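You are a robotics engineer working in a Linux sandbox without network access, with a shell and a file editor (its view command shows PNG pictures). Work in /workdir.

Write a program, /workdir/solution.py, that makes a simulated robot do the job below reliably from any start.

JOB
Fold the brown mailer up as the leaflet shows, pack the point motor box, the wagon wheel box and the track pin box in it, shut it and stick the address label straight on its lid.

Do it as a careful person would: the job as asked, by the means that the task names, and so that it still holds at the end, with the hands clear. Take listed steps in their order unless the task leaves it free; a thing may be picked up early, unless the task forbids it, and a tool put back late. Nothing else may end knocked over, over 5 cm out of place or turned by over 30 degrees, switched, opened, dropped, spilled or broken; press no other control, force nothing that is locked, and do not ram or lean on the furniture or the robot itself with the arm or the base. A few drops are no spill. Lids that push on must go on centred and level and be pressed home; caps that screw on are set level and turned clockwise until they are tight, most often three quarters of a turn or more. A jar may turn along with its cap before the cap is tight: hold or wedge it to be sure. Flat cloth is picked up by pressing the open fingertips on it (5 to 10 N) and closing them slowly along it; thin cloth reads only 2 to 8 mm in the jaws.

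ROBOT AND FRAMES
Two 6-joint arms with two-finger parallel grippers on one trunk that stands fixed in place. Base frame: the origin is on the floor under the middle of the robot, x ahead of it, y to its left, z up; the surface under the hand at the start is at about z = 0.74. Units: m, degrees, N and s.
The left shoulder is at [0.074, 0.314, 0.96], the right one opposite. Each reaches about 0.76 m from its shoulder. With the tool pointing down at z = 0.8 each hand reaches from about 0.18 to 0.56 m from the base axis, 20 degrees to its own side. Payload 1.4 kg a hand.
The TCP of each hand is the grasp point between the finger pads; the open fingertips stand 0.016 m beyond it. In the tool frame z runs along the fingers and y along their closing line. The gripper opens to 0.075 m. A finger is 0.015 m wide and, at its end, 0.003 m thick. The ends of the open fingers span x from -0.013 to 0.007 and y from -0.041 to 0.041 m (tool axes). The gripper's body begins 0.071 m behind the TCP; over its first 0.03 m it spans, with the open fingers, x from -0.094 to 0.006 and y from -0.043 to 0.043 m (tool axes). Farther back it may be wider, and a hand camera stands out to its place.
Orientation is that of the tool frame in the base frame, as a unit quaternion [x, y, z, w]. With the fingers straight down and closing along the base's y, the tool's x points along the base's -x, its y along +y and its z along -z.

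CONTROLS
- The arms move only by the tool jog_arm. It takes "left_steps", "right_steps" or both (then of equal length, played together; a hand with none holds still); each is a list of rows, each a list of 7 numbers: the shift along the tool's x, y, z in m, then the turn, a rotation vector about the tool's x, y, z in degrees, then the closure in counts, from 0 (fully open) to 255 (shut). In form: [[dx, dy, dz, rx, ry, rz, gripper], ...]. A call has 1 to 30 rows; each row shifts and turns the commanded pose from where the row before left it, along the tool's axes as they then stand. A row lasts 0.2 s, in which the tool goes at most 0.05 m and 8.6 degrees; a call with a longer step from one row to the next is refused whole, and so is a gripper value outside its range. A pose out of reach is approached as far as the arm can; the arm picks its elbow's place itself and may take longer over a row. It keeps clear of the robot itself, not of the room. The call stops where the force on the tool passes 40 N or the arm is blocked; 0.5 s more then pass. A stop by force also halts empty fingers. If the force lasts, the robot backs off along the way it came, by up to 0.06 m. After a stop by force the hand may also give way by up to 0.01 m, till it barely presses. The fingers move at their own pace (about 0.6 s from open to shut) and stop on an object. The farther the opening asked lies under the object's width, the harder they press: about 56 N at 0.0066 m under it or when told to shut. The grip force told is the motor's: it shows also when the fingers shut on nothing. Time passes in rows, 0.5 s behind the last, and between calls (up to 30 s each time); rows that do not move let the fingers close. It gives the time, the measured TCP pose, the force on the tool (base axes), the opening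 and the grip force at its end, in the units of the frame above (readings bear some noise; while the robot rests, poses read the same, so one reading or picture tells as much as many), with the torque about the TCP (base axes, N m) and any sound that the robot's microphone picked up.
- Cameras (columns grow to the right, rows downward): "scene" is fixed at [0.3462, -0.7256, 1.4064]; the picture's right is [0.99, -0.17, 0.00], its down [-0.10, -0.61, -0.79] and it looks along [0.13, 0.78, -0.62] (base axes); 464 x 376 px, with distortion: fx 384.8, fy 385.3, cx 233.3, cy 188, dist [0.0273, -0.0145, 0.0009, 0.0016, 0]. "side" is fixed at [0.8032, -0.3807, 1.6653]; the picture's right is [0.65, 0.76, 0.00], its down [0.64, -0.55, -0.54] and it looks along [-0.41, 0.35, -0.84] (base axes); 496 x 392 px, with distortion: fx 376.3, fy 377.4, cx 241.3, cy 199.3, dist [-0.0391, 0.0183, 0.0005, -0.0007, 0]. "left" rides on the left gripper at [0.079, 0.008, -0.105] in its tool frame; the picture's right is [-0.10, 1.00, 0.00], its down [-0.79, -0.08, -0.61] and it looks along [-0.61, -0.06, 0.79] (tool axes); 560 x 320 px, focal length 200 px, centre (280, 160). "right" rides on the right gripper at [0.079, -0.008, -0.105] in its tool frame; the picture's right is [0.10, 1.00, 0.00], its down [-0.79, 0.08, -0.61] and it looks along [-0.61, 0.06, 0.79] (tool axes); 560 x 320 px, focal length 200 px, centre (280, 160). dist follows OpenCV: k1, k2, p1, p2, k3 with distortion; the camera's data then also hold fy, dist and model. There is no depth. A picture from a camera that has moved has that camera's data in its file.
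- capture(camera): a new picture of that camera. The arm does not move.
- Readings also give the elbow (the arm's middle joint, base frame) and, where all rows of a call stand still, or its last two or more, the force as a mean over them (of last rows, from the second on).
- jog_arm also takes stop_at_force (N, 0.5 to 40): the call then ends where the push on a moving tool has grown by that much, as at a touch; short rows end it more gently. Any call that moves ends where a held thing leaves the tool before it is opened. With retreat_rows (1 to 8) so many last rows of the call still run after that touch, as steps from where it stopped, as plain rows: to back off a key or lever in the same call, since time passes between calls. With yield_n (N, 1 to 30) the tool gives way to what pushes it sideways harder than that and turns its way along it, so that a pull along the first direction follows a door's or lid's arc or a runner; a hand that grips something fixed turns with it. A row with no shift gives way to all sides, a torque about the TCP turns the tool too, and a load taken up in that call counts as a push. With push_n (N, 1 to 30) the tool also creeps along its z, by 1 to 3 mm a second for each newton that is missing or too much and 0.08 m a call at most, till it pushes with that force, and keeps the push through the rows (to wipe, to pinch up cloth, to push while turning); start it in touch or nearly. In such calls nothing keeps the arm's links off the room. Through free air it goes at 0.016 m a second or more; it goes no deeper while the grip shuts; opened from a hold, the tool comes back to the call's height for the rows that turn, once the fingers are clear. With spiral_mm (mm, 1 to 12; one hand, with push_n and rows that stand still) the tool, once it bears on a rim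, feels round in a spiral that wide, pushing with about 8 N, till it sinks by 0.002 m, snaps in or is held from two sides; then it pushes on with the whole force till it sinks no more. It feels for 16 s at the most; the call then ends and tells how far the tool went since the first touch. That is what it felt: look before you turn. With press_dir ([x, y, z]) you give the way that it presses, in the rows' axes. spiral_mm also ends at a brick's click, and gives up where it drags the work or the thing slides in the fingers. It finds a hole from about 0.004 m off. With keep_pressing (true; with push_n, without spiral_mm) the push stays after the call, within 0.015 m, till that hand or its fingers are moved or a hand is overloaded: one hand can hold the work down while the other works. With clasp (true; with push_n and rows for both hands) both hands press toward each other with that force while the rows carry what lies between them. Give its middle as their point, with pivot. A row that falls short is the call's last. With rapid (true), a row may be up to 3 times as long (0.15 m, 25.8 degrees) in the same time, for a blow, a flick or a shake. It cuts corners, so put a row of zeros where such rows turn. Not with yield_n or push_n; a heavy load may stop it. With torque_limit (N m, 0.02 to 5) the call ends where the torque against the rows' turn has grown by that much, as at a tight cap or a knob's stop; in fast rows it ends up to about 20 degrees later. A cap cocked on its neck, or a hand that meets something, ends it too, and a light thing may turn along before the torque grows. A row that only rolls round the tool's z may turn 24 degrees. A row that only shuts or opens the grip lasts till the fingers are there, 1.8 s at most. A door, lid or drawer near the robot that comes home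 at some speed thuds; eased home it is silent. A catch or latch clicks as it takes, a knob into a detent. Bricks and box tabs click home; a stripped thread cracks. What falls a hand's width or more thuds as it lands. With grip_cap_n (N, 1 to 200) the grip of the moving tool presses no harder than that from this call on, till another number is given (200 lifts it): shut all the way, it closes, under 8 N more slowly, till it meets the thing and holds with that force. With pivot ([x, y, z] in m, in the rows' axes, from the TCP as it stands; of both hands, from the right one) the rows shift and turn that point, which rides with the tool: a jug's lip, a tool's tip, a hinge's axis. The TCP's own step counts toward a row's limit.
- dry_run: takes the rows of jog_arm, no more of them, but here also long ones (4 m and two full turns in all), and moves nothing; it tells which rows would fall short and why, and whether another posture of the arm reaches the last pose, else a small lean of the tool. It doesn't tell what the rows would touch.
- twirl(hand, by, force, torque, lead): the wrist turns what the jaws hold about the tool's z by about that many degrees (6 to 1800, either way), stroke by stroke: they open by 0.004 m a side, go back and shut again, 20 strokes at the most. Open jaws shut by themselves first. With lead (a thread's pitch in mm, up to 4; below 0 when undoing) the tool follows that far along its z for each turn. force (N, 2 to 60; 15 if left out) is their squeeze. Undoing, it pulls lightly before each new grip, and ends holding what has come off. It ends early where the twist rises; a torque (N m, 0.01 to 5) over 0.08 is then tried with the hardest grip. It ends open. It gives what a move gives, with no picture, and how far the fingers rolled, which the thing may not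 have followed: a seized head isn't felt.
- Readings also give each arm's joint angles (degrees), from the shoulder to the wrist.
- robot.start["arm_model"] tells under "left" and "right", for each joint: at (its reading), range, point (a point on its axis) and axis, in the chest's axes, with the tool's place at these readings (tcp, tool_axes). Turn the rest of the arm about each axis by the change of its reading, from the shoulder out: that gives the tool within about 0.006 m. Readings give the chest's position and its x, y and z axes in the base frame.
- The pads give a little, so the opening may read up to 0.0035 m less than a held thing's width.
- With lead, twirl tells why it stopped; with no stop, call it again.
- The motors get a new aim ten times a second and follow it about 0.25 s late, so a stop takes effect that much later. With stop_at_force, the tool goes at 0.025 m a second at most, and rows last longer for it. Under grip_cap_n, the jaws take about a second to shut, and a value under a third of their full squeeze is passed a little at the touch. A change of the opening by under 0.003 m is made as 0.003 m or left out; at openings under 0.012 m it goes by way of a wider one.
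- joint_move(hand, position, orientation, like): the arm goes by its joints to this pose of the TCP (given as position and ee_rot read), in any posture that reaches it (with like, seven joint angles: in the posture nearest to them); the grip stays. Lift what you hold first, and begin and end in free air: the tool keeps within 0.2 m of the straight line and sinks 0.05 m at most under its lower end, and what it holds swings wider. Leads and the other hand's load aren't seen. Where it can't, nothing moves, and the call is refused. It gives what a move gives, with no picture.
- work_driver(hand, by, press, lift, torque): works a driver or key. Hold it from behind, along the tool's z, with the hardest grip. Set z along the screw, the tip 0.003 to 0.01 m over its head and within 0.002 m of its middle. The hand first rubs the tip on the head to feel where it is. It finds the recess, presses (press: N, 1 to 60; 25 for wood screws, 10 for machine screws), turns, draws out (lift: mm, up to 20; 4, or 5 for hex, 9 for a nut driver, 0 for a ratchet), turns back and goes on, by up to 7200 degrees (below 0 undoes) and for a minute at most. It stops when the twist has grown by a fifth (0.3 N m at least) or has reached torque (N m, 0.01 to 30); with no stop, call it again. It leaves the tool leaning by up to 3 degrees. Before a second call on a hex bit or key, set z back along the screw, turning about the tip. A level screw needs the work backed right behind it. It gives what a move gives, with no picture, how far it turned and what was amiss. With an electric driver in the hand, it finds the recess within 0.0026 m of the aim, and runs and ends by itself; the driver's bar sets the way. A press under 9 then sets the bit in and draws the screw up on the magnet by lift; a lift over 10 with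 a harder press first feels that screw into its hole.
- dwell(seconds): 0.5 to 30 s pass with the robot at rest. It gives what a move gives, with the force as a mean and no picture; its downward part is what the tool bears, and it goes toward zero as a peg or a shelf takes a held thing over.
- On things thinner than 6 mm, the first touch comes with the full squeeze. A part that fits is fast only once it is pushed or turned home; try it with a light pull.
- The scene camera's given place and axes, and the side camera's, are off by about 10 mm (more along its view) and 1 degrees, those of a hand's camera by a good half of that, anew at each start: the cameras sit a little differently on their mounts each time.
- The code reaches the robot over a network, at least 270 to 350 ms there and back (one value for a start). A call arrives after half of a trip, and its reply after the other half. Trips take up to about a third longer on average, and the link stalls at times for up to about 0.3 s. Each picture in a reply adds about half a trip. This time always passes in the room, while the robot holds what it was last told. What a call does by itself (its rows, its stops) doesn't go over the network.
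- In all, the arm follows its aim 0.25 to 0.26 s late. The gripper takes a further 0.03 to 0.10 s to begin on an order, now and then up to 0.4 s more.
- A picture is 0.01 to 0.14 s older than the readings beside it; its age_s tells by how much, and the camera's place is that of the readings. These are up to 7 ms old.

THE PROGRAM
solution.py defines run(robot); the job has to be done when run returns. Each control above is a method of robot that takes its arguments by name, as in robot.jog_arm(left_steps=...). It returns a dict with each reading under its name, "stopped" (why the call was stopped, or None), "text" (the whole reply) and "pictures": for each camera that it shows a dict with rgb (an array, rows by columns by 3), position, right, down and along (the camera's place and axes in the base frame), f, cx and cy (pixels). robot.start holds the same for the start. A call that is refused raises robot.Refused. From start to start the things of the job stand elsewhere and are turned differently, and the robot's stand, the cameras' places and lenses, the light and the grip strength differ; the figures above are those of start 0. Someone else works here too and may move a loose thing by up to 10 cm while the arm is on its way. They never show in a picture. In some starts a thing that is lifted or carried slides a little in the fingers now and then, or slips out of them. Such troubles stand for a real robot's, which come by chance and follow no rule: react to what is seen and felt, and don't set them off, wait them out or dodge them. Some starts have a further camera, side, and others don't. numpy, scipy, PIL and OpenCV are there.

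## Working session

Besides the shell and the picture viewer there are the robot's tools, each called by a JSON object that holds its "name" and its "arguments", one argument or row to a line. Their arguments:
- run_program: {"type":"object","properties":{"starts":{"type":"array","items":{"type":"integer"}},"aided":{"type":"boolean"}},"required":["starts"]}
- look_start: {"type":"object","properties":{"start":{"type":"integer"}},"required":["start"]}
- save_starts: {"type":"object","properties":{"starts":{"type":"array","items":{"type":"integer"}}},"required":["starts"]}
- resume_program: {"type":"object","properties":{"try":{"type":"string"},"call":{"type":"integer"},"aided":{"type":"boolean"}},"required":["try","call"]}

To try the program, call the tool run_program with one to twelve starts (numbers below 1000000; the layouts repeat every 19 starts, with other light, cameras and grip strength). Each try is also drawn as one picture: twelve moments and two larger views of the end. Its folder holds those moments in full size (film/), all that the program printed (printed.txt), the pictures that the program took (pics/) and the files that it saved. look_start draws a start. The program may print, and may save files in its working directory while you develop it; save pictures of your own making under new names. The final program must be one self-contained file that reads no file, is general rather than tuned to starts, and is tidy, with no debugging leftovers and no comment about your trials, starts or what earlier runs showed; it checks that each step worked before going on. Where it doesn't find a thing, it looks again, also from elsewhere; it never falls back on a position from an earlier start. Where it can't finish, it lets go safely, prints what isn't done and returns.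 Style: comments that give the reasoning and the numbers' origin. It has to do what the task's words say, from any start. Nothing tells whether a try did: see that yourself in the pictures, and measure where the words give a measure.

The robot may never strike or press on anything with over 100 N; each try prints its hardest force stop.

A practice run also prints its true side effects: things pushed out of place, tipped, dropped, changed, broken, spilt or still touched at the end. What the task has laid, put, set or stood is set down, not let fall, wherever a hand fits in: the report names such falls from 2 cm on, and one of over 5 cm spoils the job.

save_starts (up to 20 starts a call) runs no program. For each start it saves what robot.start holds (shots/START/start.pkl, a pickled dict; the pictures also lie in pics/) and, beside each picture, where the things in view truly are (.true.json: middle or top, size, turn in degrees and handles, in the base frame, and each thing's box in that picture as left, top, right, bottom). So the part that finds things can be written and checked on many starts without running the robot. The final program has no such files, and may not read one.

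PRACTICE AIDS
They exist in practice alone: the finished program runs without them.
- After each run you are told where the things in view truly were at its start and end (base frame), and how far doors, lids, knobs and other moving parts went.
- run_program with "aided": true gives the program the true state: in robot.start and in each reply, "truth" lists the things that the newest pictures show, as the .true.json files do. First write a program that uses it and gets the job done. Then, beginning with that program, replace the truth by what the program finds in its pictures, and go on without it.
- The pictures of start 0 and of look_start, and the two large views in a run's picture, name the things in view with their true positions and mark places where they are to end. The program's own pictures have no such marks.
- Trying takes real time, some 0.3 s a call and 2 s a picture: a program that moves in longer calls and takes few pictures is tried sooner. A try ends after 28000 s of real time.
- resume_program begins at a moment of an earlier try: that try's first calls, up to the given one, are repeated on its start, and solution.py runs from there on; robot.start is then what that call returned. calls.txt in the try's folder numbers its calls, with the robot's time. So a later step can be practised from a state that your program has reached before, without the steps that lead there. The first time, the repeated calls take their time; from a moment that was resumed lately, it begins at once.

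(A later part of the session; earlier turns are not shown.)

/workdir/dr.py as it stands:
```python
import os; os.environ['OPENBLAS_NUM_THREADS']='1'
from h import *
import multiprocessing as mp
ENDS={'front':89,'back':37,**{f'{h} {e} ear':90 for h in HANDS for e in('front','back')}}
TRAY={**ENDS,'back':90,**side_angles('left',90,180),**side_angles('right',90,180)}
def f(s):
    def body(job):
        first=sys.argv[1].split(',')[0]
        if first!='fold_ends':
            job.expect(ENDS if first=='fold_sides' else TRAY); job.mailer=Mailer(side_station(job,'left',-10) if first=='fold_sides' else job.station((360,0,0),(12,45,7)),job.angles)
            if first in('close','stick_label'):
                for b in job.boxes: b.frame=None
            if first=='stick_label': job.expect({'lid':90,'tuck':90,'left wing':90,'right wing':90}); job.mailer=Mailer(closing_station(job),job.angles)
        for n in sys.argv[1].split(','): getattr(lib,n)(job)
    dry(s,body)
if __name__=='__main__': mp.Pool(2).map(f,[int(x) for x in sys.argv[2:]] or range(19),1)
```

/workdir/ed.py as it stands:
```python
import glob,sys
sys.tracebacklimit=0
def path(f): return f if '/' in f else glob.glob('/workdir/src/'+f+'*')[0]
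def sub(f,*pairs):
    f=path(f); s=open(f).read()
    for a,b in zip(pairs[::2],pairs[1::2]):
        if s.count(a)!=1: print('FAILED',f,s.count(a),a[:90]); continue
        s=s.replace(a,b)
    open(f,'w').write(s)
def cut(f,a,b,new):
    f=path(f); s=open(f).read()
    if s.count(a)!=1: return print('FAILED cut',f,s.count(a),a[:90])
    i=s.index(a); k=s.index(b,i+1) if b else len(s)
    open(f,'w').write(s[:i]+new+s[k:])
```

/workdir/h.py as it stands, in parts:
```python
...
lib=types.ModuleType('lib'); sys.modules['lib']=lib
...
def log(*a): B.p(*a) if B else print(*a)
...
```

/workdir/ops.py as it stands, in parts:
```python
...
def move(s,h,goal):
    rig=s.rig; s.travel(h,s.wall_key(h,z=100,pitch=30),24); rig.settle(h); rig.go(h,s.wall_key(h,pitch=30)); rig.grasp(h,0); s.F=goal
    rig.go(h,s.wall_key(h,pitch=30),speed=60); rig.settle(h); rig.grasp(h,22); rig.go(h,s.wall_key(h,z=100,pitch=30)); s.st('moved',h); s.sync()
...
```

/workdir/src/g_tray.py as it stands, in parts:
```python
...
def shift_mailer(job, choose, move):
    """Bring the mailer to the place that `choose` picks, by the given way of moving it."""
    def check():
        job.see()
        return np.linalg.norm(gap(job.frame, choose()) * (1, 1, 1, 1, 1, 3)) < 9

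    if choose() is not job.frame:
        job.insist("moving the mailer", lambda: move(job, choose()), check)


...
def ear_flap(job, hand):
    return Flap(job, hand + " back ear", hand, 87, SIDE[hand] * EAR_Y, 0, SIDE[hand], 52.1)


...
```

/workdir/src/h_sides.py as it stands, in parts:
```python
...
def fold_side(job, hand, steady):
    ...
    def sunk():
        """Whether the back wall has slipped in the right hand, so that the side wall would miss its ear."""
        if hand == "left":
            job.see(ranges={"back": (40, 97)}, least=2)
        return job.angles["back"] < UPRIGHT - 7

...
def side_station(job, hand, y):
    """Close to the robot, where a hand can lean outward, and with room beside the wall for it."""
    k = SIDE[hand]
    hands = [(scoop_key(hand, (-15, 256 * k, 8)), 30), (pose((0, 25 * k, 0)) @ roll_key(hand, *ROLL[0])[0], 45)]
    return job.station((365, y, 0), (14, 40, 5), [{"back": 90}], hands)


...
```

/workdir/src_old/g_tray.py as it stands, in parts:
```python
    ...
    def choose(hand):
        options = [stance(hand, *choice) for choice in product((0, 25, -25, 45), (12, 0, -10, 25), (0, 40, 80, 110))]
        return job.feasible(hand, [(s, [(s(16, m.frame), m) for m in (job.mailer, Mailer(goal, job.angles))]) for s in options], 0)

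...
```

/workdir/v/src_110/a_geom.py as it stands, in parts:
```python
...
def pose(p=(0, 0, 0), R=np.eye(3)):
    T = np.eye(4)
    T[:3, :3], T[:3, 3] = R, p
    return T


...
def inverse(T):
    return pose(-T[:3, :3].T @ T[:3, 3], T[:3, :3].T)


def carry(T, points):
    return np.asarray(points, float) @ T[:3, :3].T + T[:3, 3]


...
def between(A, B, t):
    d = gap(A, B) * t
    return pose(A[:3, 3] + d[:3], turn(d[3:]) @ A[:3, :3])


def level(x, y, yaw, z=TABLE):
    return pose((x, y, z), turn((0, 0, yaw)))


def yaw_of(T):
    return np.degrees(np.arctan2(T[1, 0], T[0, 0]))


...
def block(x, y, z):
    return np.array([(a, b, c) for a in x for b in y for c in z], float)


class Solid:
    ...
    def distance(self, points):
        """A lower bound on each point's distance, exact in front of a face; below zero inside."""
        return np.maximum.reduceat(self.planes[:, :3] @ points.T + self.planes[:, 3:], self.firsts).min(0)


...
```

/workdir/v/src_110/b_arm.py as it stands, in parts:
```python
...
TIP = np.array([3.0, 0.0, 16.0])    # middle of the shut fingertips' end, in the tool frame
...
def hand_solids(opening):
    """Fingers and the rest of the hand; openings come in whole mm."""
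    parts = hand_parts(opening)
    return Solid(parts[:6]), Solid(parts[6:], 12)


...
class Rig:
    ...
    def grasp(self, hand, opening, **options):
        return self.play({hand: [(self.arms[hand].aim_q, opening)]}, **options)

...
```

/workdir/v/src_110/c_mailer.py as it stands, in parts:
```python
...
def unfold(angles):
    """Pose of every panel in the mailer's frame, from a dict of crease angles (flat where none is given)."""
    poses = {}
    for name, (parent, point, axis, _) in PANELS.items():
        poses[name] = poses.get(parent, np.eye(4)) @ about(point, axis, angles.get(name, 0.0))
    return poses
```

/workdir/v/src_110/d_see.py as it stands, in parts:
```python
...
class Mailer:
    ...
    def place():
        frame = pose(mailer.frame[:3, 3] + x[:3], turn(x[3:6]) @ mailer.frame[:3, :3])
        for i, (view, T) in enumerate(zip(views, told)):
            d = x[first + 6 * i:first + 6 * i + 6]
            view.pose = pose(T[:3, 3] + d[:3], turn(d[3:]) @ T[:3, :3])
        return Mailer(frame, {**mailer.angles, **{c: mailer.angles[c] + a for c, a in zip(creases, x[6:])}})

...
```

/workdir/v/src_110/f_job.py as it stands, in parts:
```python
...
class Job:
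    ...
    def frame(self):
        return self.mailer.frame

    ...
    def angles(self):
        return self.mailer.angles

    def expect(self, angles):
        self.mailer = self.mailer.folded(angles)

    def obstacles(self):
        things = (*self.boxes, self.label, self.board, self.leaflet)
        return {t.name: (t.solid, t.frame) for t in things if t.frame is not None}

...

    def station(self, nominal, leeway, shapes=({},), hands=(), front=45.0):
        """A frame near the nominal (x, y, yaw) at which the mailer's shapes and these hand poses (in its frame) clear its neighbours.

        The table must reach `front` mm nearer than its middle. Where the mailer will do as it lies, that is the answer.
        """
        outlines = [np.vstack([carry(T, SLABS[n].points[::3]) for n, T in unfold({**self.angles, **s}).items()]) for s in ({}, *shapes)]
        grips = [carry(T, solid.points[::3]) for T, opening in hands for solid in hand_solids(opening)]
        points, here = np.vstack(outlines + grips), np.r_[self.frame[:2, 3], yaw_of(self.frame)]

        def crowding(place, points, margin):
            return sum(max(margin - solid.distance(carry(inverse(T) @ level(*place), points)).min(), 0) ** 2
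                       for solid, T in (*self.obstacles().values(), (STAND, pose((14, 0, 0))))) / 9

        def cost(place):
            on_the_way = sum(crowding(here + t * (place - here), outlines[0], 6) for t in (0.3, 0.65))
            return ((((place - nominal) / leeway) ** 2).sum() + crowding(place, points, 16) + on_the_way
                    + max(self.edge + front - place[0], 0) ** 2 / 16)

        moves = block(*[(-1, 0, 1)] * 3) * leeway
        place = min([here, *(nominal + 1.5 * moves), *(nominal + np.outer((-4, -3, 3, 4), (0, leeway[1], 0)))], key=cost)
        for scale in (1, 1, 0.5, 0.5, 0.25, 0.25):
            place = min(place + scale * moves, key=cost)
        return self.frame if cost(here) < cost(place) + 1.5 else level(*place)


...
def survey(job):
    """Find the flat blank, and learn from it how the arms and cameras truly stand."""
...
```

View /workdir/v/a.png

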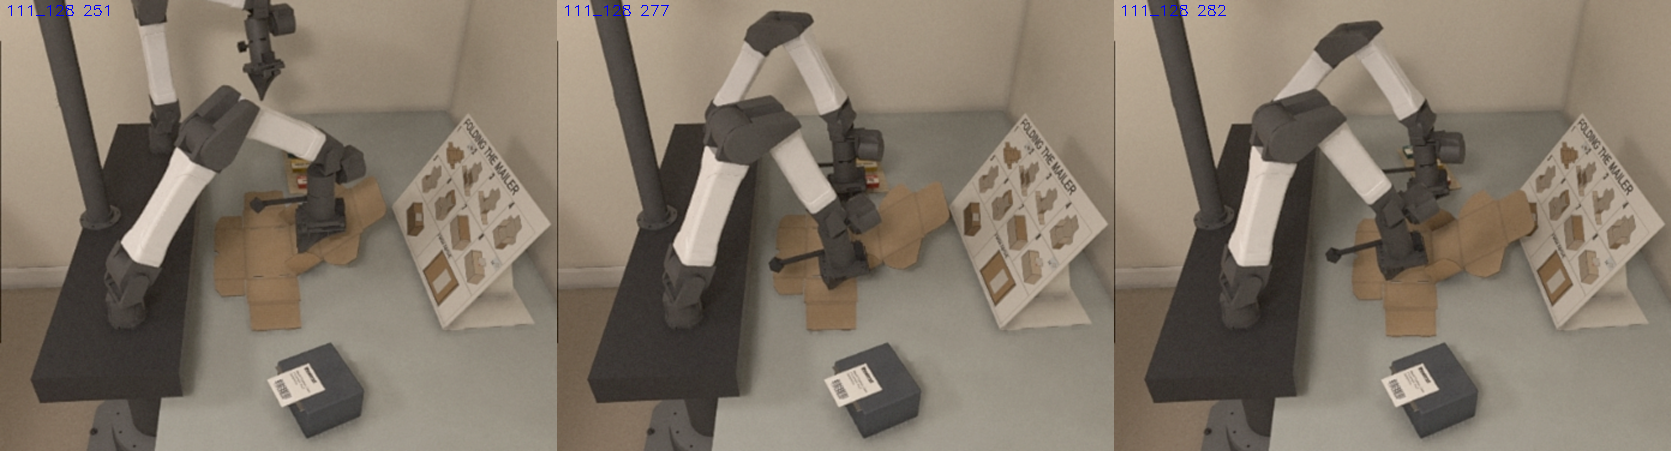

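```bash
cd /workdir && cat > e1.py <<'EOF'
from ed import *
cut('f_job','    def station(self, nominal,','        moves = block(*[(-1, 0, 1)] * 3) * leeway','''    def outline(self, shape):
        """Points all over the mailer with these angles changed, in its own frame."""
        return np.vstack([carry(T, SLABS[name].points[::3]) for name, T in unfold({**self.angles, **shape}).items()])

    def crowding(self, frame, points, margin):
        """How much these points of a frame come within the margin of the mailer's neighbours."""
        return sum(max(margin - solid.distance(carry(inverse(T) @ frame, points)).min(), 0) ** 2
                   for solid, T in (*self.obstacles().values(), (STAND, pose((14, 0, 0))))) / 9

    def next_stop(self, goal):
        """The goal, or else a place to the side, if the mailer would brush a neighbour on the straight way."""
        outline, aside = self.outline({}), pose((0, goal[1, 3] - self.frame[1, 3], 0)) @ self.frame
        straight, bent = (sum(self.crowding(between(start, goal, t), outline, 5) for t in (0.15, 0.3, 0.45, 0.6, 0.75))
                          for start in (self.frame, aside))
        return aside if abs(gap(self.frame, aside)[1]) > 8 and bent + 4 < straight else goal

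    def station(self, nominal, leeway, shapes=({},), hands=(), front=45.0):
        """A frame near the nominal (x, y, yaw) at which the mailer's shapes and these hand poses (in its frame) clear its neighbours.

        The table must reach `front` mm nearer than its middle. Where the mailer will do as it lies, that is the answer.
        """
        outlines = [self.outline(shape) for shape in ({}, *shapes)]
        grips = [carry(T, solid.points[::3]) for T, opening in hands for solid in hand_solids(opening)]
        points, here = np.vstack(outlines + grips), np.r_[self.frame[:2, 3], yaw_of(self.frame)]

        def cost(place):
            on_the_way = sum(self.crowding(level(*(here + t * (place - here))), outlines[0], 6) for t in (0.3, 0.65))
            return ((((place - nominal) / leeway) ** 2).sum() + self.crowding(level(*place), points, 16) + on_the_way
                    + max(self.edge + front - place[0], 0) ** 2 / 16)

''')
sub('g_tray','''lambda: move(job, choose()), check)''','''lambda: move(job, job.next_stop(choose())), check, 6)''')
EOF
python3 e1.py; cat > t100.py <<'EOF'
from h import *
for d in sorted(glob.glob('runs/11[01]_start*')+glob.glob('runs/108_start*')):
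    out=[]
    n,job,T=pickle.load(open(d+'/ck_cal.pkl','rb'))
    nips = [(ear_flap(job, hand).key(58, 0, 28, 0, TIP + (0, k * 27, 0)), 55) for hand, k in SIDE.items()]
    nips = [(inverse(job.frame) @ T, w) for T, w in nips]
    g=job.station((345, 0, 0), (18, 40, 7), hands=nips); s=job.next_stop(g)
    if s is not g: out.append(f'cal {job.frame[:2,3].round()} -> {g[:2,3].round()}')
    if os.path.exists(d+'/ck_ears.pkl'):
        n,job,T=pickle.load(open(d+'/ck_ears.pkl','rb')); job.expect({'back':38})
        g=job.station((430, 0, 0), (12, 45, 7), [{"back": 33}], front=138); s=job.next_stop(g)
        if s is not g: out.append(f'ears {job.frame[:2,3].round()} -> {g[:2,3].round()}')
    if os.path.exists(d+'/ck_front.pkl'):
        n,job,T=pickle.load(open(d+'/ck_front.pkl','rb'))
        g=side_station(job,'left',-10); s=job.next_stop(g)
        if s is not g: out.append(f'front {job.frame[:2,3].round()} -> {g[:2,3].round()}')
    if out: print(d,*out)
EOF
time python3 t100.py
```

```text
real	0m29.842s
user	0m29.551s
sys	0m0.133s
```

```bash
cd /workdir && python3 - <<'EOF'
from h import *
n,job,T=pickle.load(open('runs/111_start128/ck_ears.pkl','rb')); job.expect({'back':38})
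g=job.station((430, 0, 0), (12, 45, 7), [{"back": 33}], front=138); print(job.frame[:2,3],yaw_of(job.frame),g[:2,3],yaw_of(g),job.board.frame[:2,3])
o=job.outline({}); aside=pose((0,g[1,3]-job.frame[1,3],0))@job.frame
for s in job.frame,aside: print([round(job.crowding(between(s,g,t),o,5),1) for t in (0,.15,.3,.45,.6,.75,1)], [round(job.board.solid.distance(carry(inverse(job.board.frame)@between(s,g,t),o)).min(),1) for t in (0,.15,.3,.45,.6,.75,1)])
p=carry(job.frame,o); print(p[np.argsort(-p[:,1])[:12]])
EOF
grep -n "class Solid" -A32 src/a_geom.py
```

```text
[330.2   1.5] 1.4086489188526903 [430. -45.] 0.0 [442.6 360. ]
[0.0, np.float64(0.0), 0.0, 0.0, 0.0, 0.0, 0.0] [np.float64(15.5), np.float64(4.8), np.float64(5.8), np.float64(13.0), np.float64(20.0), np.float64(26.9), np.float64(38.6)]
[0.0, 0.0, 0.0, 0.0, 0.0, 0.0, 0.0] [np.float64(36.9), np.float64(37.3), np.float64(37.7), np.float64(38.1), np.float64(38.1), np.float64(38.0), np.float64(38.6)]
[[369.  246.8 740. ]
 [362.1 246.7 743. ]
 [348.3 246.3 740. ]
 [341.4 246.1 743. ]
 [327.6 245.8 740. ]
 [320.6 245.6 743. ]
 [306.9 245.3 740. ]
 [300.  245.1 743. ]
 [286.2 244.8 740. ]
 [279.3 244.6 743. ]
 [376.2 240.5 740. ]
 [272.4 237.9 743. ]]
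116:class Solid:
117-    """Convex pieces, kept as their faces' planes and as points along their edges."""
118-
119-    def __init__(self, pieces, spacing=7.0):
120-        self.pieces, planes, points = pieces, [], []
121-        for piece in pieces:
122-            hull = ConvexHull(piece)
123-            planes.append(np.unique(hull.equations.round(4), axis=0))
124-            for face, plane, others in zip(hull.simplices, hull.equations, hull.neighbors):
125-                for k in range(3):
126-                    a, b = face[k - 1], face[k - 2]
127-                    if plane[:3] @ hull.equations[others[k], :3] < 0.99:
128-                        a, b = piece[min(a, b)], piece[max(a, b)]
129-                        points.append(np.linspace(a, b, 2 + int(np.linalg.norm(b - a) / spacing)))
130-        self.planes, self.firsts = np.vstack(planes), np.cumsum([0] + [len(p) for p in planes[:-1]])
131-        self.points = np.unique(np.vstack(points).round(1), axis=0)
132-        self.middle = (self.points.min(0) + self.points.max(0)) / 2
133-        self.radius = np.linalg.norm(self.points - self.middle, axis=1).max()
134-
135-    def distance(self, points):
136-        """A lower bound on each point's distance, exact in front of a face; below zero inside."""
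137-        return np.maximum.reduceat(self.planes[:, :3] @ points.T + self.planes[:, 3:], self.firsts).min(0)
138-
139-
140-def clearance(a, A, b, B):
141-    """Room between the solids a and b at the poses A and B."""
142-    T = inverse(B) @ A
143-    far = np.linalg.norm(carry(T, a.middle) - b.middle) - a.radius - b.radius
144-    if far > 25:
145-        return far
146-    return min(b.distance(carry(T, a.points)).min(), a.distance(carry(inverse(T), b.points)).min())
147-
148-
```

```bash
cd /workdir && python3 - <<'EOF'
from ed import *
sub('f_job','outline, 5) for t in','outline, 15) for t in','bent + 4 < straight','bent + 8 < straight')
EOF
python3 t100.py
```

```text
runs/108_start112 ears [349. -17.] -> [ 448. -101.]
runs/110_start115 ears [344.  -6.] -> [430.  22.]
runs/110_start116 ears [354.  -0.] -> [433. -11.]
runs/111_start128 ears [330.   1.] -> [430. -45.]
runs/111_start131 ears [354. -16.] -> [ 445. -101.]
runs/111_start134 ears [342.  -5.] -> [430.  22.]
```

```bash
cd /workdir && cat > body.txt <<'EOF'
survey(job)
mode=int(job.frame[0,3]*7)%4; log('MODE',mode); real=H.lib.lift_side
def forced(job,hand):
    H.lib.lift_side=real; real(job,hand); job.rig.grasp('right',5,may_stop=True); job.rig.grasp('right',0,may_stop=True)
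if mode==1: H.lib.lift_side=forced
>fold_ends
EOF
./mk "$(cat body.txt)"; (time python3 dr.py fold_ends,fold_sides 14 17 1 3) 2>&1 | tail -12
```

```text
17 ears(354,-20,2) back(442,-101,0) front(442,-101,0) twisted(365,-40,0) left(365,-40,0) tray(365,10,0) | lift_side:r:right wing=5 hold_back_up:r:right wing=5 Job.release:r:right wing=5 lift_side:r:lid=5 Job.press:l:left back ear=5 Job.lift:l:left back ear=5 hold_back_up:r:lid=6 Job.release:r:lid=6
14 ears(327,-0,2) back(430,-34,0) front(430,-34,0) twisted(365,-30,0) left(365,-30,0) tray(365,20,0) | lift_side:r:right wing=5 hold_back_up:r:right wing=5 Job.release:r:right wing=5 lift_side:r:lid=5 Job.press:l:left back ear=5 Job.lift:l:left back ear=5 hold_back_up:r:lid=6 Job.release:r:lid=6
1 ears(345,0,-0) back(427,22,-0) front(427,22,-0) twisted(362,10,-2) left(362,10,-2) tray(365,110,-0) | lift_side:r:right wing=5 hold_back_up:r:right wing=5 Job.release:r:right wing=5 lift_side:r:lid=5 fold:l:other arm=6 hold_back_up:r:lid=6 Job.release:r:lid=6 Job.lift:r:other arm=6
3 ears(363,-0,-0) back(454,-0,-0) front(454,-0,-0) twisted(365,-10,-0) left(365,-10,-0) tray(365,-10,-0) | lift_side:r:right wing=5 hold_back_up:r:right wing=5 Job.release:r:right wing=5 lift_side:r:lid=5 hold_back_up:r:lid=6 Job.release:r:lid=6 Job.press:r:right back ear=6 Job.lift:r:right back ear=6

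real	0m38.673s
user	1m16.070s
sys	0m0.096s
```

```bash
cd /workdir && python3 - <<'EOF'
from ed import *
sub('h_sides','''        return job.angles["back"] < UPRIGHT - 7''','''        return hand == "left" and job.angles["back"] < UPRIGHT - 7''')
EOF
cp -r src v/src_114
```

```text
(no output)
```

{"name": "run_program", "arguments": {
  "starts": [140,141,142,143,144,145,146,147,150,153,155,156],
  "aided": true
}}

```text
start 140: the program ran to its end; ended at 1244 s after 864 calls; force stops 0; side effects: none; picture: runs/114_start140/film.png
truly, at the start (base frame, m): brown mailer middle [0.294, 0.077, 0.741], turned -78.0 degrees; point motor box middle [0.356, 0.487, 0.754], turned 73.0 degrees; brown mailer inside top [0.298, 0.078, 0.743], turned -78.0 degrees; wagon wheel box middle [0.435, 0.462, 0.754], turned 73.0 degrees; track pin box middle [0.513, 0.438, 0.754], turned 73.0 degrees; address label middle [0.438, -0.267, 0.815], turned -120.0 degrees; brown mailer front wall middle [0.203, 0.058, 0.741], turned to 0.0 degrees (shut 90.0, open 0.0); brown mailer right front ear middle [0.228, -0.055, 0.741], turned to -0.0 degrees (shut 90.0, open 0.0); brown mailer right outer wall middle [0.321, -0.05, 0.741], turned to -0.0 degrees (shut 90.0, open 0.0); brown mailer right wall top middle [0.329, -0.089, 0.741], turned to 0.0 degrees (shut 90.0, open 0.0); brown mailer back wall middle [0.385, 0.097, 0.741], turned to -0.0 degrees (shut 90.0, open 0.0); brown mailer right back ear middle [0.407, -0.016, 0.741], turned to 0.0 degrees (shut 90.0, open 0.0); brown mailer right inner wall middle [0.338, -0.127, 0.741], turned to 0.0 degrees (shut 90.0, open 0.0); brown mailer left front ear middle [0.18, 0.171, 0.741], turned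 to -0.0 degrees (shut 90.0, open 0.0); brown mailer left outer wall middle [0.266, 0.204, 0.741], turned to -0.0 degrees (shut 90.0, open 0.0); brown mailer left inner wall middle [0.25, 0.282, 0.741], turned to 0.0 degrees (shut 90.0, open 0.0)
truly, at the end (base frame, m): address label middle [0.446, -0.039, 0.814], turned -91.0 degrees; label feeder middle [0.476, -0.289, 0.777], turned -120.0 degrees; order board middle [0.433, 0.463, 0.743], turned 73.0 degrees; brown mailer right wall top middle [0.442, -0.103, 0.814], turned to 93.2 degrees (shut 90.0, open 0.0); brown mailer right outer wall middle [0.441, -0.106, 0.778], turned to 89.6 degrees (shut 90.0, open 0.0); brown mailer right inner wall middle [0.442, -0.099, 0.778], turned to 86.3 degrees (shut 90.0, open 0.0); brown mailer right lid wing middle [0.444, -0.095, 0.785], turned to 89.2 degrees (shut 90.0, open 0.0); brown mailer left wall top middle [0.448, 0.077, 0.814], turned to 93.9 degrees (shut 90.0, open 0.0); brown mailer left outer wall middle [0.448, 0.081, 0.778], turned to 89.6 degrees (shut 90.0, open 0.0); brown mailer left inner wall middle [0.447, 0.074, 0.778], turned to 85.6 degrees (shut 90.0, open 0.0); brown mailer left lid wing middle [0.449, 0.069, 0.785], turned to 89.2 degrees (shut 90.0, open 0.0); brown mailer lid middle [0.445, -0.013, 0.812], turned to 91.5 degrees (shut 90.0, open 0.0); brown mailer front wall middle [0.388, -0.011, 0.778], turned to 89.4 degrees (shut 90.0, open 0.0); brown mailer tuck flap middle [0.391, -0.011, 0.777], turned to 88.2 degrees (shut 90.0, open 0.0); brown mailer back wall middle [0.5, -0.015, 0.778], turned to 90.9 degrees (shut 90.0, open 0.0)
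truly, parts that move: brown mailer front wall turns from 90 (shut) to 0 (open) degrees: 0 at the start, 0 to 156.8 on the way, 89.4 at the end; brown mailer right front ear turns from 90 (shut) to 0 (open) degrees: -0 at the start, -55 to 161.8 on the way, 89.5 at the end; brown mailer right outer wall turns from 90 (shut) to 0 (open) degrees: -0 at the start, -0.7 to 90.3 on the way, 89.6 at the end; brown mailer right wall top turns from 90 (shut) to 0 (open) degrees: 0 at the start, -0.9 to 99.2 on the way, 93.2 at the end; brown mailer back wall turns from 90 (shut) to 0 (open) degrees: -0 at the start, -0 to 92.4 on the way, 90.9 at the end; brown mailer right back ear turns from 90 (shut) to 0 (open) degrees: 0 at the start, 0 to 164.8 on the way, 89.5 at the end; brown mailer right inner wall turns from 90 (shut) to 0 (open) degrees: 0 at the start, -1 to 108.9 on the way, 86.3 at the end; brown mailer left front ear turns from 90 (shut) to 0 (open) degrees: -0 at the start, -55 to 161.1 on the way, 89.5 at the end

start 141: the program ran to its end; ended at 1330 s after 955 calls; force stops 0; side effects: none; picture: runs/114_start141/film.png
truly, at the start (base frame, m): brown mailer middle [0.436, 0.028, 0.741], turned -93.0 degrees; point motor box middle [0.53, 0.509, 0.754], turned -21.0 degrees; brown mailer inside top [0.44, 0.028, 0.743], turned -93.0 degrees; wagon wheel box middle [0.501, 0.432, 0.754], turned -21.0 degrees; track pin box middle [0.471, 0.355, 0.754], turned -21.0 degrees; address label middle [0.488, -0.339, 0.815], turned -86.0 degrees; brown mailer right front ear middle [0.339, -0.082, 0.741], turned to -0.0 degrees (shut 90.0, open 0.0); brown mailer front wall middle [0.343, 0.033, 0.741], turned to 0.0 degrees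 (shut 90.0, open 0.0); brown mailer right outer wall middle [0.43, -0.101, 0.741], turned to -0.0 degrees (shut 90.0, open 0.0); brown mailer right wall top middle [0.428, -0.141, 0.741], turned to 0.0 degrees (shut 90.0, open 0.0); brown mailer right inner wall middle [0.426, -0.18, 0.741], turned to 0.0 degrees (shut 90.0, open 0.0); brown mailer left front ear middle [0.35, 0.148, 0.741], turned to -0.0 degrees (shut 90.0, open 0.0); brown mailer right back ear middle [0.522, -0.091, 0.741], turned to 0.0 degrees (shut 90.0, open 0.0); brown mailer back wall middle [0.529, 0.024, 0.741], turned to -0.0 degrees (shut 90.0, open 0.0); brown mailer left outer wall middle [0.442, 0.158, 0.741], turned to -0.0 degrees (shut 90.0, open 0.0); order board middle [0.501, 0.434, 0.743], turned -21.0 degrees
truly, at the end (base frame, m): address label middle [0.455, -0.031, 0.814], turned -91.0 degrees; order board middle [0.506, 0.435, 0.743], turned -21.0 degrees; label feeder middle [0.531, -0.336, 0.777], turned -86.0 degrees; brown mailer left wall top middle [0.452, 0.08, 0.814], turned to 93.1 degrees (shut 90.0, open 0.0); brown mailer left outer wall middle [0.452, 0.084, 0.778], turned to 89.6 degrees (shut 90.0, open 0.0); brown mailer left inner wall middle [0.452, 0.077, 0.778], turned to 86.6 degrees (shut 90.0, open 0.0); brown mailer left lid wing middle [0.454, 0.073, 0.785], turned to 88.9 degrees (shut 90.0, open 0.0); brown mailer front wall middle [0.395, -0.009, 0.778], turned to 89.4 degrees (shut 90.0, open 0.0); brown mailer lid middle [0.452, -0.01, 0.812], turned to 91.4 degrees (shut 90.0, open 0.0); brown mailer tuck flap middle [0.398, -0.009, 0.777], turned to 88.2 degrees (shut 90.0, open 0.0); brown mailer right wall top middle [0.451, -0.1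, 0.814], turned to 94.7 degrees (shut 90.0, open 0.0); brown mailer right outer wall middle [0.451, -0.103, 0.778], turned to 89.7 degrees (shut 90.0, open 0.0)
truly, parts that move: brown mailer right front ear turns from 90 (shut) to 0 (open) degrees: -0 at the start, -41.7 to 160.1 on the way, 89.5 at the end; brown mailer front wall turns from 90 (shut) to 0 (open) degrees: 0 at the start, 0 to 152.7 on the way, 89.4 at the end; brown mailer right outer wall turns from 90 (shut) to 0 (open) degrees: -0 at the start, -0.7 to 90.3 on the way, 89.7 at the end; brown mailer right wall top turns from 90 (shut) to 0 (open) degrees: 0 at the start, -1.1 to 99.4 on the way, 94.7 at the end; brown mailer right inner wall turns from 90 (shut) to 0 (open) degrees: 0 at the start, -1.2 to 101.5 on the way, 84.7 at the end; brown mailer left front ear turns from 90 (shut) to 0 (open) degrees: -0 at the start, -41.7 to 160.4 on the way, 89.5 at the end; brown mailer right back ear turns from 90 (shut) to 0 (open) degrees: 0 at the start, 0 to 165 on the way, 89.5 at the end; brown mailer back wall turns from 90 (shut) to 0 (open) degrees: -0 at the start, -0 to 92.4 on the way, 91 at the end

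start 142: the program ran to its end; ended at 1376 s after 992 calls; force stops 0; side effects: none; picture: runs/114_start142/film.png
truly, at the start (base frame, m): brown mailer middle [0.331, -0.071, 0.741], turned -98.0 degrees; point motor box middle [0.609, 0.331, 0.754], turned -46.0 degrees; brown mailer inside top [0.335, -0.072, 0.743], turned -98.0 degrees; wagon wheel box middle [0.55, 0.273, 0.754], turned -46.0 degrees; track pin box middle [0.492, 0.216, 0.754], turned -46.0 degrees; address label middle [0.418, -0.453, 0.815], turned -86.0 degrees; brown mailer front wall middle [0.239, -0.059, 0.741], turned to 0.0 degrees (shut 90.0, open 0.0); brown mailer right outer wall middle [0.314, -0.2, 0.741], turned to -0.0 degrees (shut 90.0, open 0.0); brown mailer right front ear middle [0.225, -0.173, 0.741], turned to -0.0 degrees (shut 90.0, open 0.0); brown mailer back wall middle [0.424, -0.084, 0.741], turned to -0.0 degrees (shut 90.0, open 0.0); brown mailer right wall top middle [0.309, -0.24, 0.741], turned to 0.0 degrees (shut 90.0, open 0.0); brown mailer right back ear middle [0.407, -0.198, 0.741], turned to 0.0 degrees (shut 90.0, open 0.0); brown mailer right inner wall middle [0.304, -0.279, 0.741], turned to 0.0 degrees (shut 90.0, open 0.0); brown mailer left front ear middle [0.256, 0.055, 0.741], turned to -0.0 degrees (shut 90.0, open 0.0); brown mailer left outer wall middle [0.348, 0.058, 0.741], turned to -0.0 degrees (shut 90.0, open 0.0); brown mailer left back ear middle [0.437, 0.031, 0.741], turned to 0.0 degrees (shut 90.0, open 0.0)
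truly, at the end (base frame, m): address label middle [0.451, -0.037, 0.814], turned -92.0 degrees; label feeder middle [0.461, -0.45, 0.777], turned -86.0 degrees; brown mailer right wall top middle [0.447, -0.103, 0.814], turned to 94.7 degrees (shut 90.0, open 0.0); order board middle [0.555, 0.275, 0.743], turned -46.0 degrees; brown mailer right outer wall middle [0.447, -0.107, 0.778], turned to 89.7 degrees (shut 90.0, open 0.0); brown mailer right inner wall middle [0.447, -0.1, 0.778], turned to 84.7 degrees (shut 90.0, open 0.0); brown mailer left wall top middle [0.446, 0.077, 0.814], turned to 93.1 degrees (shut 90.0, open 0.0); brown mailer left outer wall middle [0.446, 0.08, 0.778], turned to 89.6 degrees (shut 90.0, open 0.0); brown mailer left inner wall middle [0.446, 0.073, 0.778], turned to 86.6 degrees (shut 90.0, open 0.0); brown mailer left lid wing middle [0.448, 0.069, 0.785], turned to 88.9 degrees (shut 90.0, open 0.0); brown mailer front wall middle [0.389, -0.013, 0.778], turned to 89.4 degrees (shut 90.0, open 0.0); brown mailer lid middle [0.447, -0.013, 0.812], turned to 91.4 degrees (shut 90.0, open 0.0); brown mailer tuck flap middle [0.392, -0.013, 0.777], turned to 88.2 degrees (shut 90.0, open 0.0); brown mailer back wall middle [0.502, -0.013, 0.778], turned to 91.0 degrees (shut 90.0, open 0.0)
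truly, parts that move: brown mailer front wall turns from 90 (shut) to 0 (open) degrees: 0 at the start, 0 to 162.3 on the way, 89.4 at the end; brown mailer right outer wall turns from 90 (shut) to 0 (open) degrees: -0 at the start, -2.1 to 90.3 on the way, 89.7 at the end; brown mailer right front ear turns from 90 (shut) to 0 (open) degrees: -0 at the start, -75.6 to 160.1 on the way, 89.5 at the end; brown mailer back wall turns from 90 (shut) to 0 (open) degrees: -0 at the start, -0 to 92.4 on the way, 91 at the end; brown mailer right wall top turns from 90 (shut) to 0 (open) degrees: 0 at the start, -2.7 to 99.2 on the way, 94.7 at the end; brown mailer right back ear turns from 90 (shut) to 0 (open) degrees: 0 at the start, -0.1 to 168.1 on the way, 89.5 at the end; brown mailer right inner wall turns from 90 (shut) to 0 (open) degrees: 0 at the start, -2.5 to 101.7 on the way, 84.7 at the end; brown mailer left front ear turns from 90 (shut) to 0 (open) degrees: -0 at the start, -75.6 to 161.2 on the way, 89.5 at the end

start 143: the program ran to its end; ended at 1388 s after 904 calls; force stops 0; side effects: none; picture: runs/114_start143/film.png
truly, at the start (base frame, m): brown mailer middle [0.404, -0.066, 0.741], turned -109.0 degrees; point motor box middle [0.59, 0.319, 0.754], turned 55.0 degrees; brown mailer inside top [0.408, -0.067, 0.743], turned -109.0 degrees; wagon wheel box middle [0.656, 0.272, 0.754], turned 55.0 degrees; track pin box middle [0.723, 0.224, 0.754], turned 55.0 degrees; address label middle [0.527, -0.417, 0.815], turned -69.0 degrees; brown mailer right inner wall middle [0.337, -0.264, 0.741], turned to 0.0 degrees (shut 90.0, open 0.0); brown mailer right wall top middle [0.35, -0.227, 0.741], turned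 to 0.0 degrees (shut 90.0, open 0.0); label feeder middle [0.567, -0.401, 0.777], turned -69.0 degrees; brown mailer right outer wall middle [0.363, -0.189, 0.741], turned to -0.0 degrees (shut 90.0, open 0.0); brown mailer right front ear middle [0.281, -0.146, 0.741], turned to -0.0 degrees (shut 90.0, open 0.0); brown mailer right back ear middle [0.454, -0.204, 0.741], turned to 0.0 degrees (shut 90.0, open 0.0); brown mailer right lid wing middle [0.543, -0.228, 0.741], turned to 0.0 degrees (shut 90.0, open 0.0)
truly, at the end (base frame, m): address label middle [0.456, -0.032, 0.814], turned -93.0 degrees; label feeder middle [0.568, -0.401, 0.777], turned -69.0 degrees; brown mailer right wall top middle [0.448, -0.103, 0.814], turned to 94.7 degrees (shut 90.0, open 0.0); brown mailer right outer wall middle [0.448, -0.107, 0.778], turned to 89.7 degrees (shut 90.0, open 0.0); brown mailer right inner wall middle [0.448, -0.1, 0.778], turned to 84.8 degrees (shut 90.0, open 0.0); brown mailer right lid wing middle [0.45, -0.096, 0.785], turned to 89.2 degrees (shut 90.0, open 0.0); brown mailer left wall top middle [0.455, 0.077, 0.814], turned to 94.7 degrees (shut 90.0, open 0.0); brown mailer left outer wall middle [0.455, 0.08, 0.778], turned to 89.7 degrees (shut 90.0, open 0.0); brown mailer left inner wall middle [0.455, 0.073, 0.778], turned to 84.8 degrees (shut 90.0, open 0.0); brown mailer left lid wing middle [0.457, 0.069, 0.785], turned to 89.2 degrees (shut 90.0, open 0.0); brown mailer lid middle [0.452, -0.013, 0.812], turned to 91.5 degrees (shut 90.0, open 0.0); brown mailer front wall middle [0.395, -0.011, 0.778], turned to 89.4 degrees (shut 90.0, open 0.0); brown mailer tuck flap middle [0.398, -0.011, 0.777], turned to 88.2 degrees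 (shut 90.0, open 0.0); order board middle [0.657, 0.273, 0.743], turned 54.0 degrees; brown mailer back wall middle [0.507, -0.015, 0.778], turned to 90.9 degrees (shut 90.0, open 0.0)
truly, parts that move: brown mailer right inner wall turns from 90 (shut) to 0 (open) degrees: 0 at the start, -1 to 109.2 on the way, 84.8 at the end; brown mailer right wall top turns from 90 (shut) to 0 (open) degrees: 0 at the start, -1 to 99.2 on the way, 94.7 at the end; brown mailer right outer wall turns from 90 (shut) to 0 (open) degrees: -0 at the start, -1.6 to 90.3 on the way, 89.7 at the end; brown mailer right front ear turns from 90 (shut) to 0 (open) degrees: -0 at the start, -58.6 to 161.3 on the way, 89.5 at the end; brown mailer right back ear turns from 90 (shut) to 0 (open) degrees: 0 at the start, 0 to 163.8 on the way, 89.5 at the end; brown mailer right lid wing turns from 90 (shut) to 0 (open) degrees: 0 at the start, -1.3 to 90.4 on the way, 89.2 at the end; brown mailer left inner wall turns from 90 (shut) to 0 (open) degrees: 0 at the start, -0.2 to 102.1 on the way, 84.8 at the end; brown mailer left front ear turns from 90 (shut) to 0 (open) degrees: -0 at the start, -58.6 to 160.7 on the way, 89.5 at the end

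start 144: the program ran to its end; ended at 1302 s after 901 calls; force stops 1, the hardest at 40 N; side effects: none; picture: runs/114_start144/film.png
truly, at the start (base frame, m): brown mailer middle [0.279, -0.02, 0.741], turned -74.0 degrees; point motor box middle [0.524, 0.347, 0.754], turned -83.0 degrees; brown mailer inside top [0.282, -0.019, 0.743], turned -74.0 degrees; wagon wheel box middle [0.443, 0.337, 0.754], turned -83.0 degrees; track pin box middle [0.361, 0.328, 0.754], turned -83.0 degrees; address label middle [0.382, -0.382, 0.815], turned -94.0 degrees; brown mailer front wall middle [0.189, -0.046, 0.741], turned to 0.0 degrees (shut 90.0, open 0.0); brown mailer right outer wall middle [0.314, -0.145, 0.741], turned to -0.0 degrees (shut 90.0, open 0.0); brown mailer right front ear middle [0.222, -0.156, 0.741], turned to -0.0 degrees (shut 90.0, open 0.0); brown mailer back wall middle [0.368, 0.005, 0.741], turned to -0.0 degrees (shut 90.0, open 0.0); brown mailer right wall top middle [0.325, -0.184, 0.741], turned to 0.0 degrees (shut 90.0, open 0.0); brown mailer right back ear middle [0.398, -0.106, 0.741], turned to 0.0 degrees (shut 90.0, open 0.0); brown mailer left front ear middle [0.159, 0.065, 0.741], turned to -0.0 degrees (shut 90.0, open 0.0); brown mailer right inner wall middle [0.336, -0.221, 0.741], turned to 0.0 degrees (shut 90.0, open 0.0); brown mailer left outer wall middle [0.243, 0.105, 0.741], turned to -0.0 degrees (shut 90.0, open 0.0); brown mailer left back ear middle [0.335, 0.116, 0.741], turned to 0.0 degrees (shut 90.0, open 0.0)
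truly, at the end (base frame, m): address label middle [0.46, -0.033, 0.814], turned -91.0 degrees; order board middle [0.445, 0.337, 0.743], turned -83.0 degrees; label feeder middle [0.426, -0.385, 0.777], turned -94.0 degrees; brown mailer left wall top middle [0.462, 0.076, 0.814], turned to 93.0 degrees (shut 90.0, open 0.0); brown mailer left outer wall middle [0.462, 0.079, 0.778], turned to 89.6 degrees (shut 90.0, open 0.0); brown mailer left inner wall middle [0.462, 0.072, 0.778], turned to 86.7 degrees (shut 90.0, open 0.0); brown mailer left lid wing middle [0.464, 0.068, 0.785], turned to 88.9 degrees (shut 90.0, open 0.0); brown mailer front wall middle [0.403, -0.013, 0.778], turned to 89.4 degrees (shut 90.0, open 0.0); brown mailer tuck flap middle [0.406, -0.013, 0.777], turned to 88.2 degrees (shut 90.0, open 0.0); brown mailer lid middle [0.46, -0.014, 0.812], turned to 91.4 degrees (shut 90.0, open 0.0)
truly, parts that move: brown mailer front wall turns from 90 (shut) to 0 (open) degrees: 0 at the start, 0 to 161.9 on the way, 89.4 at the end; brown mailer right outer wall turns from 90 (shut) to 0 (open) degrees: -0 at the start, -3.5 to 90.3 on the way, 89.6 at the end; brown mailer right front ear turns from 90 (shut) to 0 (open) degrees: -0 at the start, -74.5 to 160.6 on the way, 89.5 at the end; brown mailer back wall turns from 90 (shut) to 0 (open) degrees: -0 at the start, -0 to 92.4 on the way, 91 at the end; brown mailer right wall top turns from 90 (shut) to 0 (open) degrees: 0 at the start, -1.3 to 99.2 on the way, 93 at the end; brown mailer right back ear turns from 90 (shut) to 0 (open) degrees: 0 at the start, 0 to 163.1 on the way, 89.5 at the end; brown mailer left front ear turns from 90 (shut) to 0 (open) degrees: -0 at the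 start, -74.5 to 159.7 on the way, 89.5 at the end; brown mailer right inner wall turns from 90 (shut) to 0 (open) degrees: 0 at the start, -1.4 to 110.3 on the way, 86.6 at the end

start 145: the program ran to its end; ended at 1503 s after 1018 calls; force stops 0; side effects: none; picture: runs/114_start145/film.png
truly, at the start (base frame, m): brown mailer middle [0.387, -0.019, 0.741], turned -96.0 degrees; point motor box middle [0.513, 0.348, 0.754], turned 99.0 degrees; brown mailer inside top [0.391, -0.019, 0.743], turned -96.0 degrees; wagon wheel box middle [0.594, 0.36, 0.754], turned 99.0 degrees; track pin box middle [0.675, 0.372, 0.754], turned 99.0 degrees; address label middle [0.5, -0.393, 0.815], turned -67.0 degrees; brown mailer right inner wall middle [0.366, -0.227, 0.741], turned to 0.0 degrees (shut 90.0, open 0.0); label feeder middle [0.54, -0.376, 0.777], turned -67.0 degrees; brown mailer right wall top middle [0.37, -0.188, 0.741], turned to 0.0 degrees (shut 90.0, open 0.0); brown mailer right outer wall middle [0.374, -0.148, 0.741], turned to -0.0 degrees (shut 90.0, open 0.0); brown mailer right front ear middle [0.284, -0.124, 0.741], turned to -0.0 degrees (shut 90.0, open 0.0); brown mailer right back ear middle [0.467, -0.142, 0.741], turned to 0.0 degrees (shut 90.0, open 0.0); brown mailer left inner wall middle [0.407, 0.189, 0.741], turned to 0.0 degrees (shut 90.0, open 0.0); brown mailer left wall top middle [0.403, 0.15, 0.741], turned to 0.0 degrees (shut 90.0, open 0.0); order board middle [0.592, 0.36, 0.743], turned 99.0 degrees; brown mailer right lid wing middle [0.559, -0.145, 0.741], turned to 0.0 degrees (shut 90.0, open 0.0)
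truly, at the end (base frame, m): address label middle [0.451, -0.029, 0.814], turned -94.0 degrees; label feeder middle [0.54, -0.375, 0.777], turned -67.0 degrees; brown mailer right wall top middle [0.447, -0.099, 0.814], turned to 92.9 degrees (shut 90.0, open 0.0); order board middle [0.595, 0.36, 0.743], turned 99.0 degrees; brown mailer left wall top middle [0.456, 0.081, 0.814], turned to 93.2 degrees (shut 90.0, open 0.0); brown mailer right outer wall middle [0.447, -0.102, 0.778], turned to 89.6 degrees (shut 90.0, open 0.0); brown mailer right inner wall middle [0.447, -0.095, 0.778], turned to 86.5 degrees (shut 90.0, open 0.0); brown mailer right lid wing middle [0.449, -0.091, 0.785], turned to 89.2 degrees (shut 90.0, open 0.0); brown mailer left outer wall middle [0.457, 0.084, 0.778], turned to 89.6 degrees (shut 90.0, open 0.0); brown mailer left inner wall middle [0.456, 0.077, 0.778], turned to 86.3 degrees (shut 90.0, open 0.0); brown mailer left lid wing middle [0.458, 0.073, 0.785], turned to 89.2 degrees (shut 90.0, open 0.0); brown mailer lid middle [0.452, -0.009, 0.812], turned to 91.4 degrees (shut 90.0, open 0.0); brown mailer front wall middle [0.395, -0.006, 0.778], turned to 89.3 degrees (shut 90.0, open 0.0); brown mailer back wall middle [0.508, -0.012, 0.778], turned to 91.0 degrees (shut 90.0, open 0.0)
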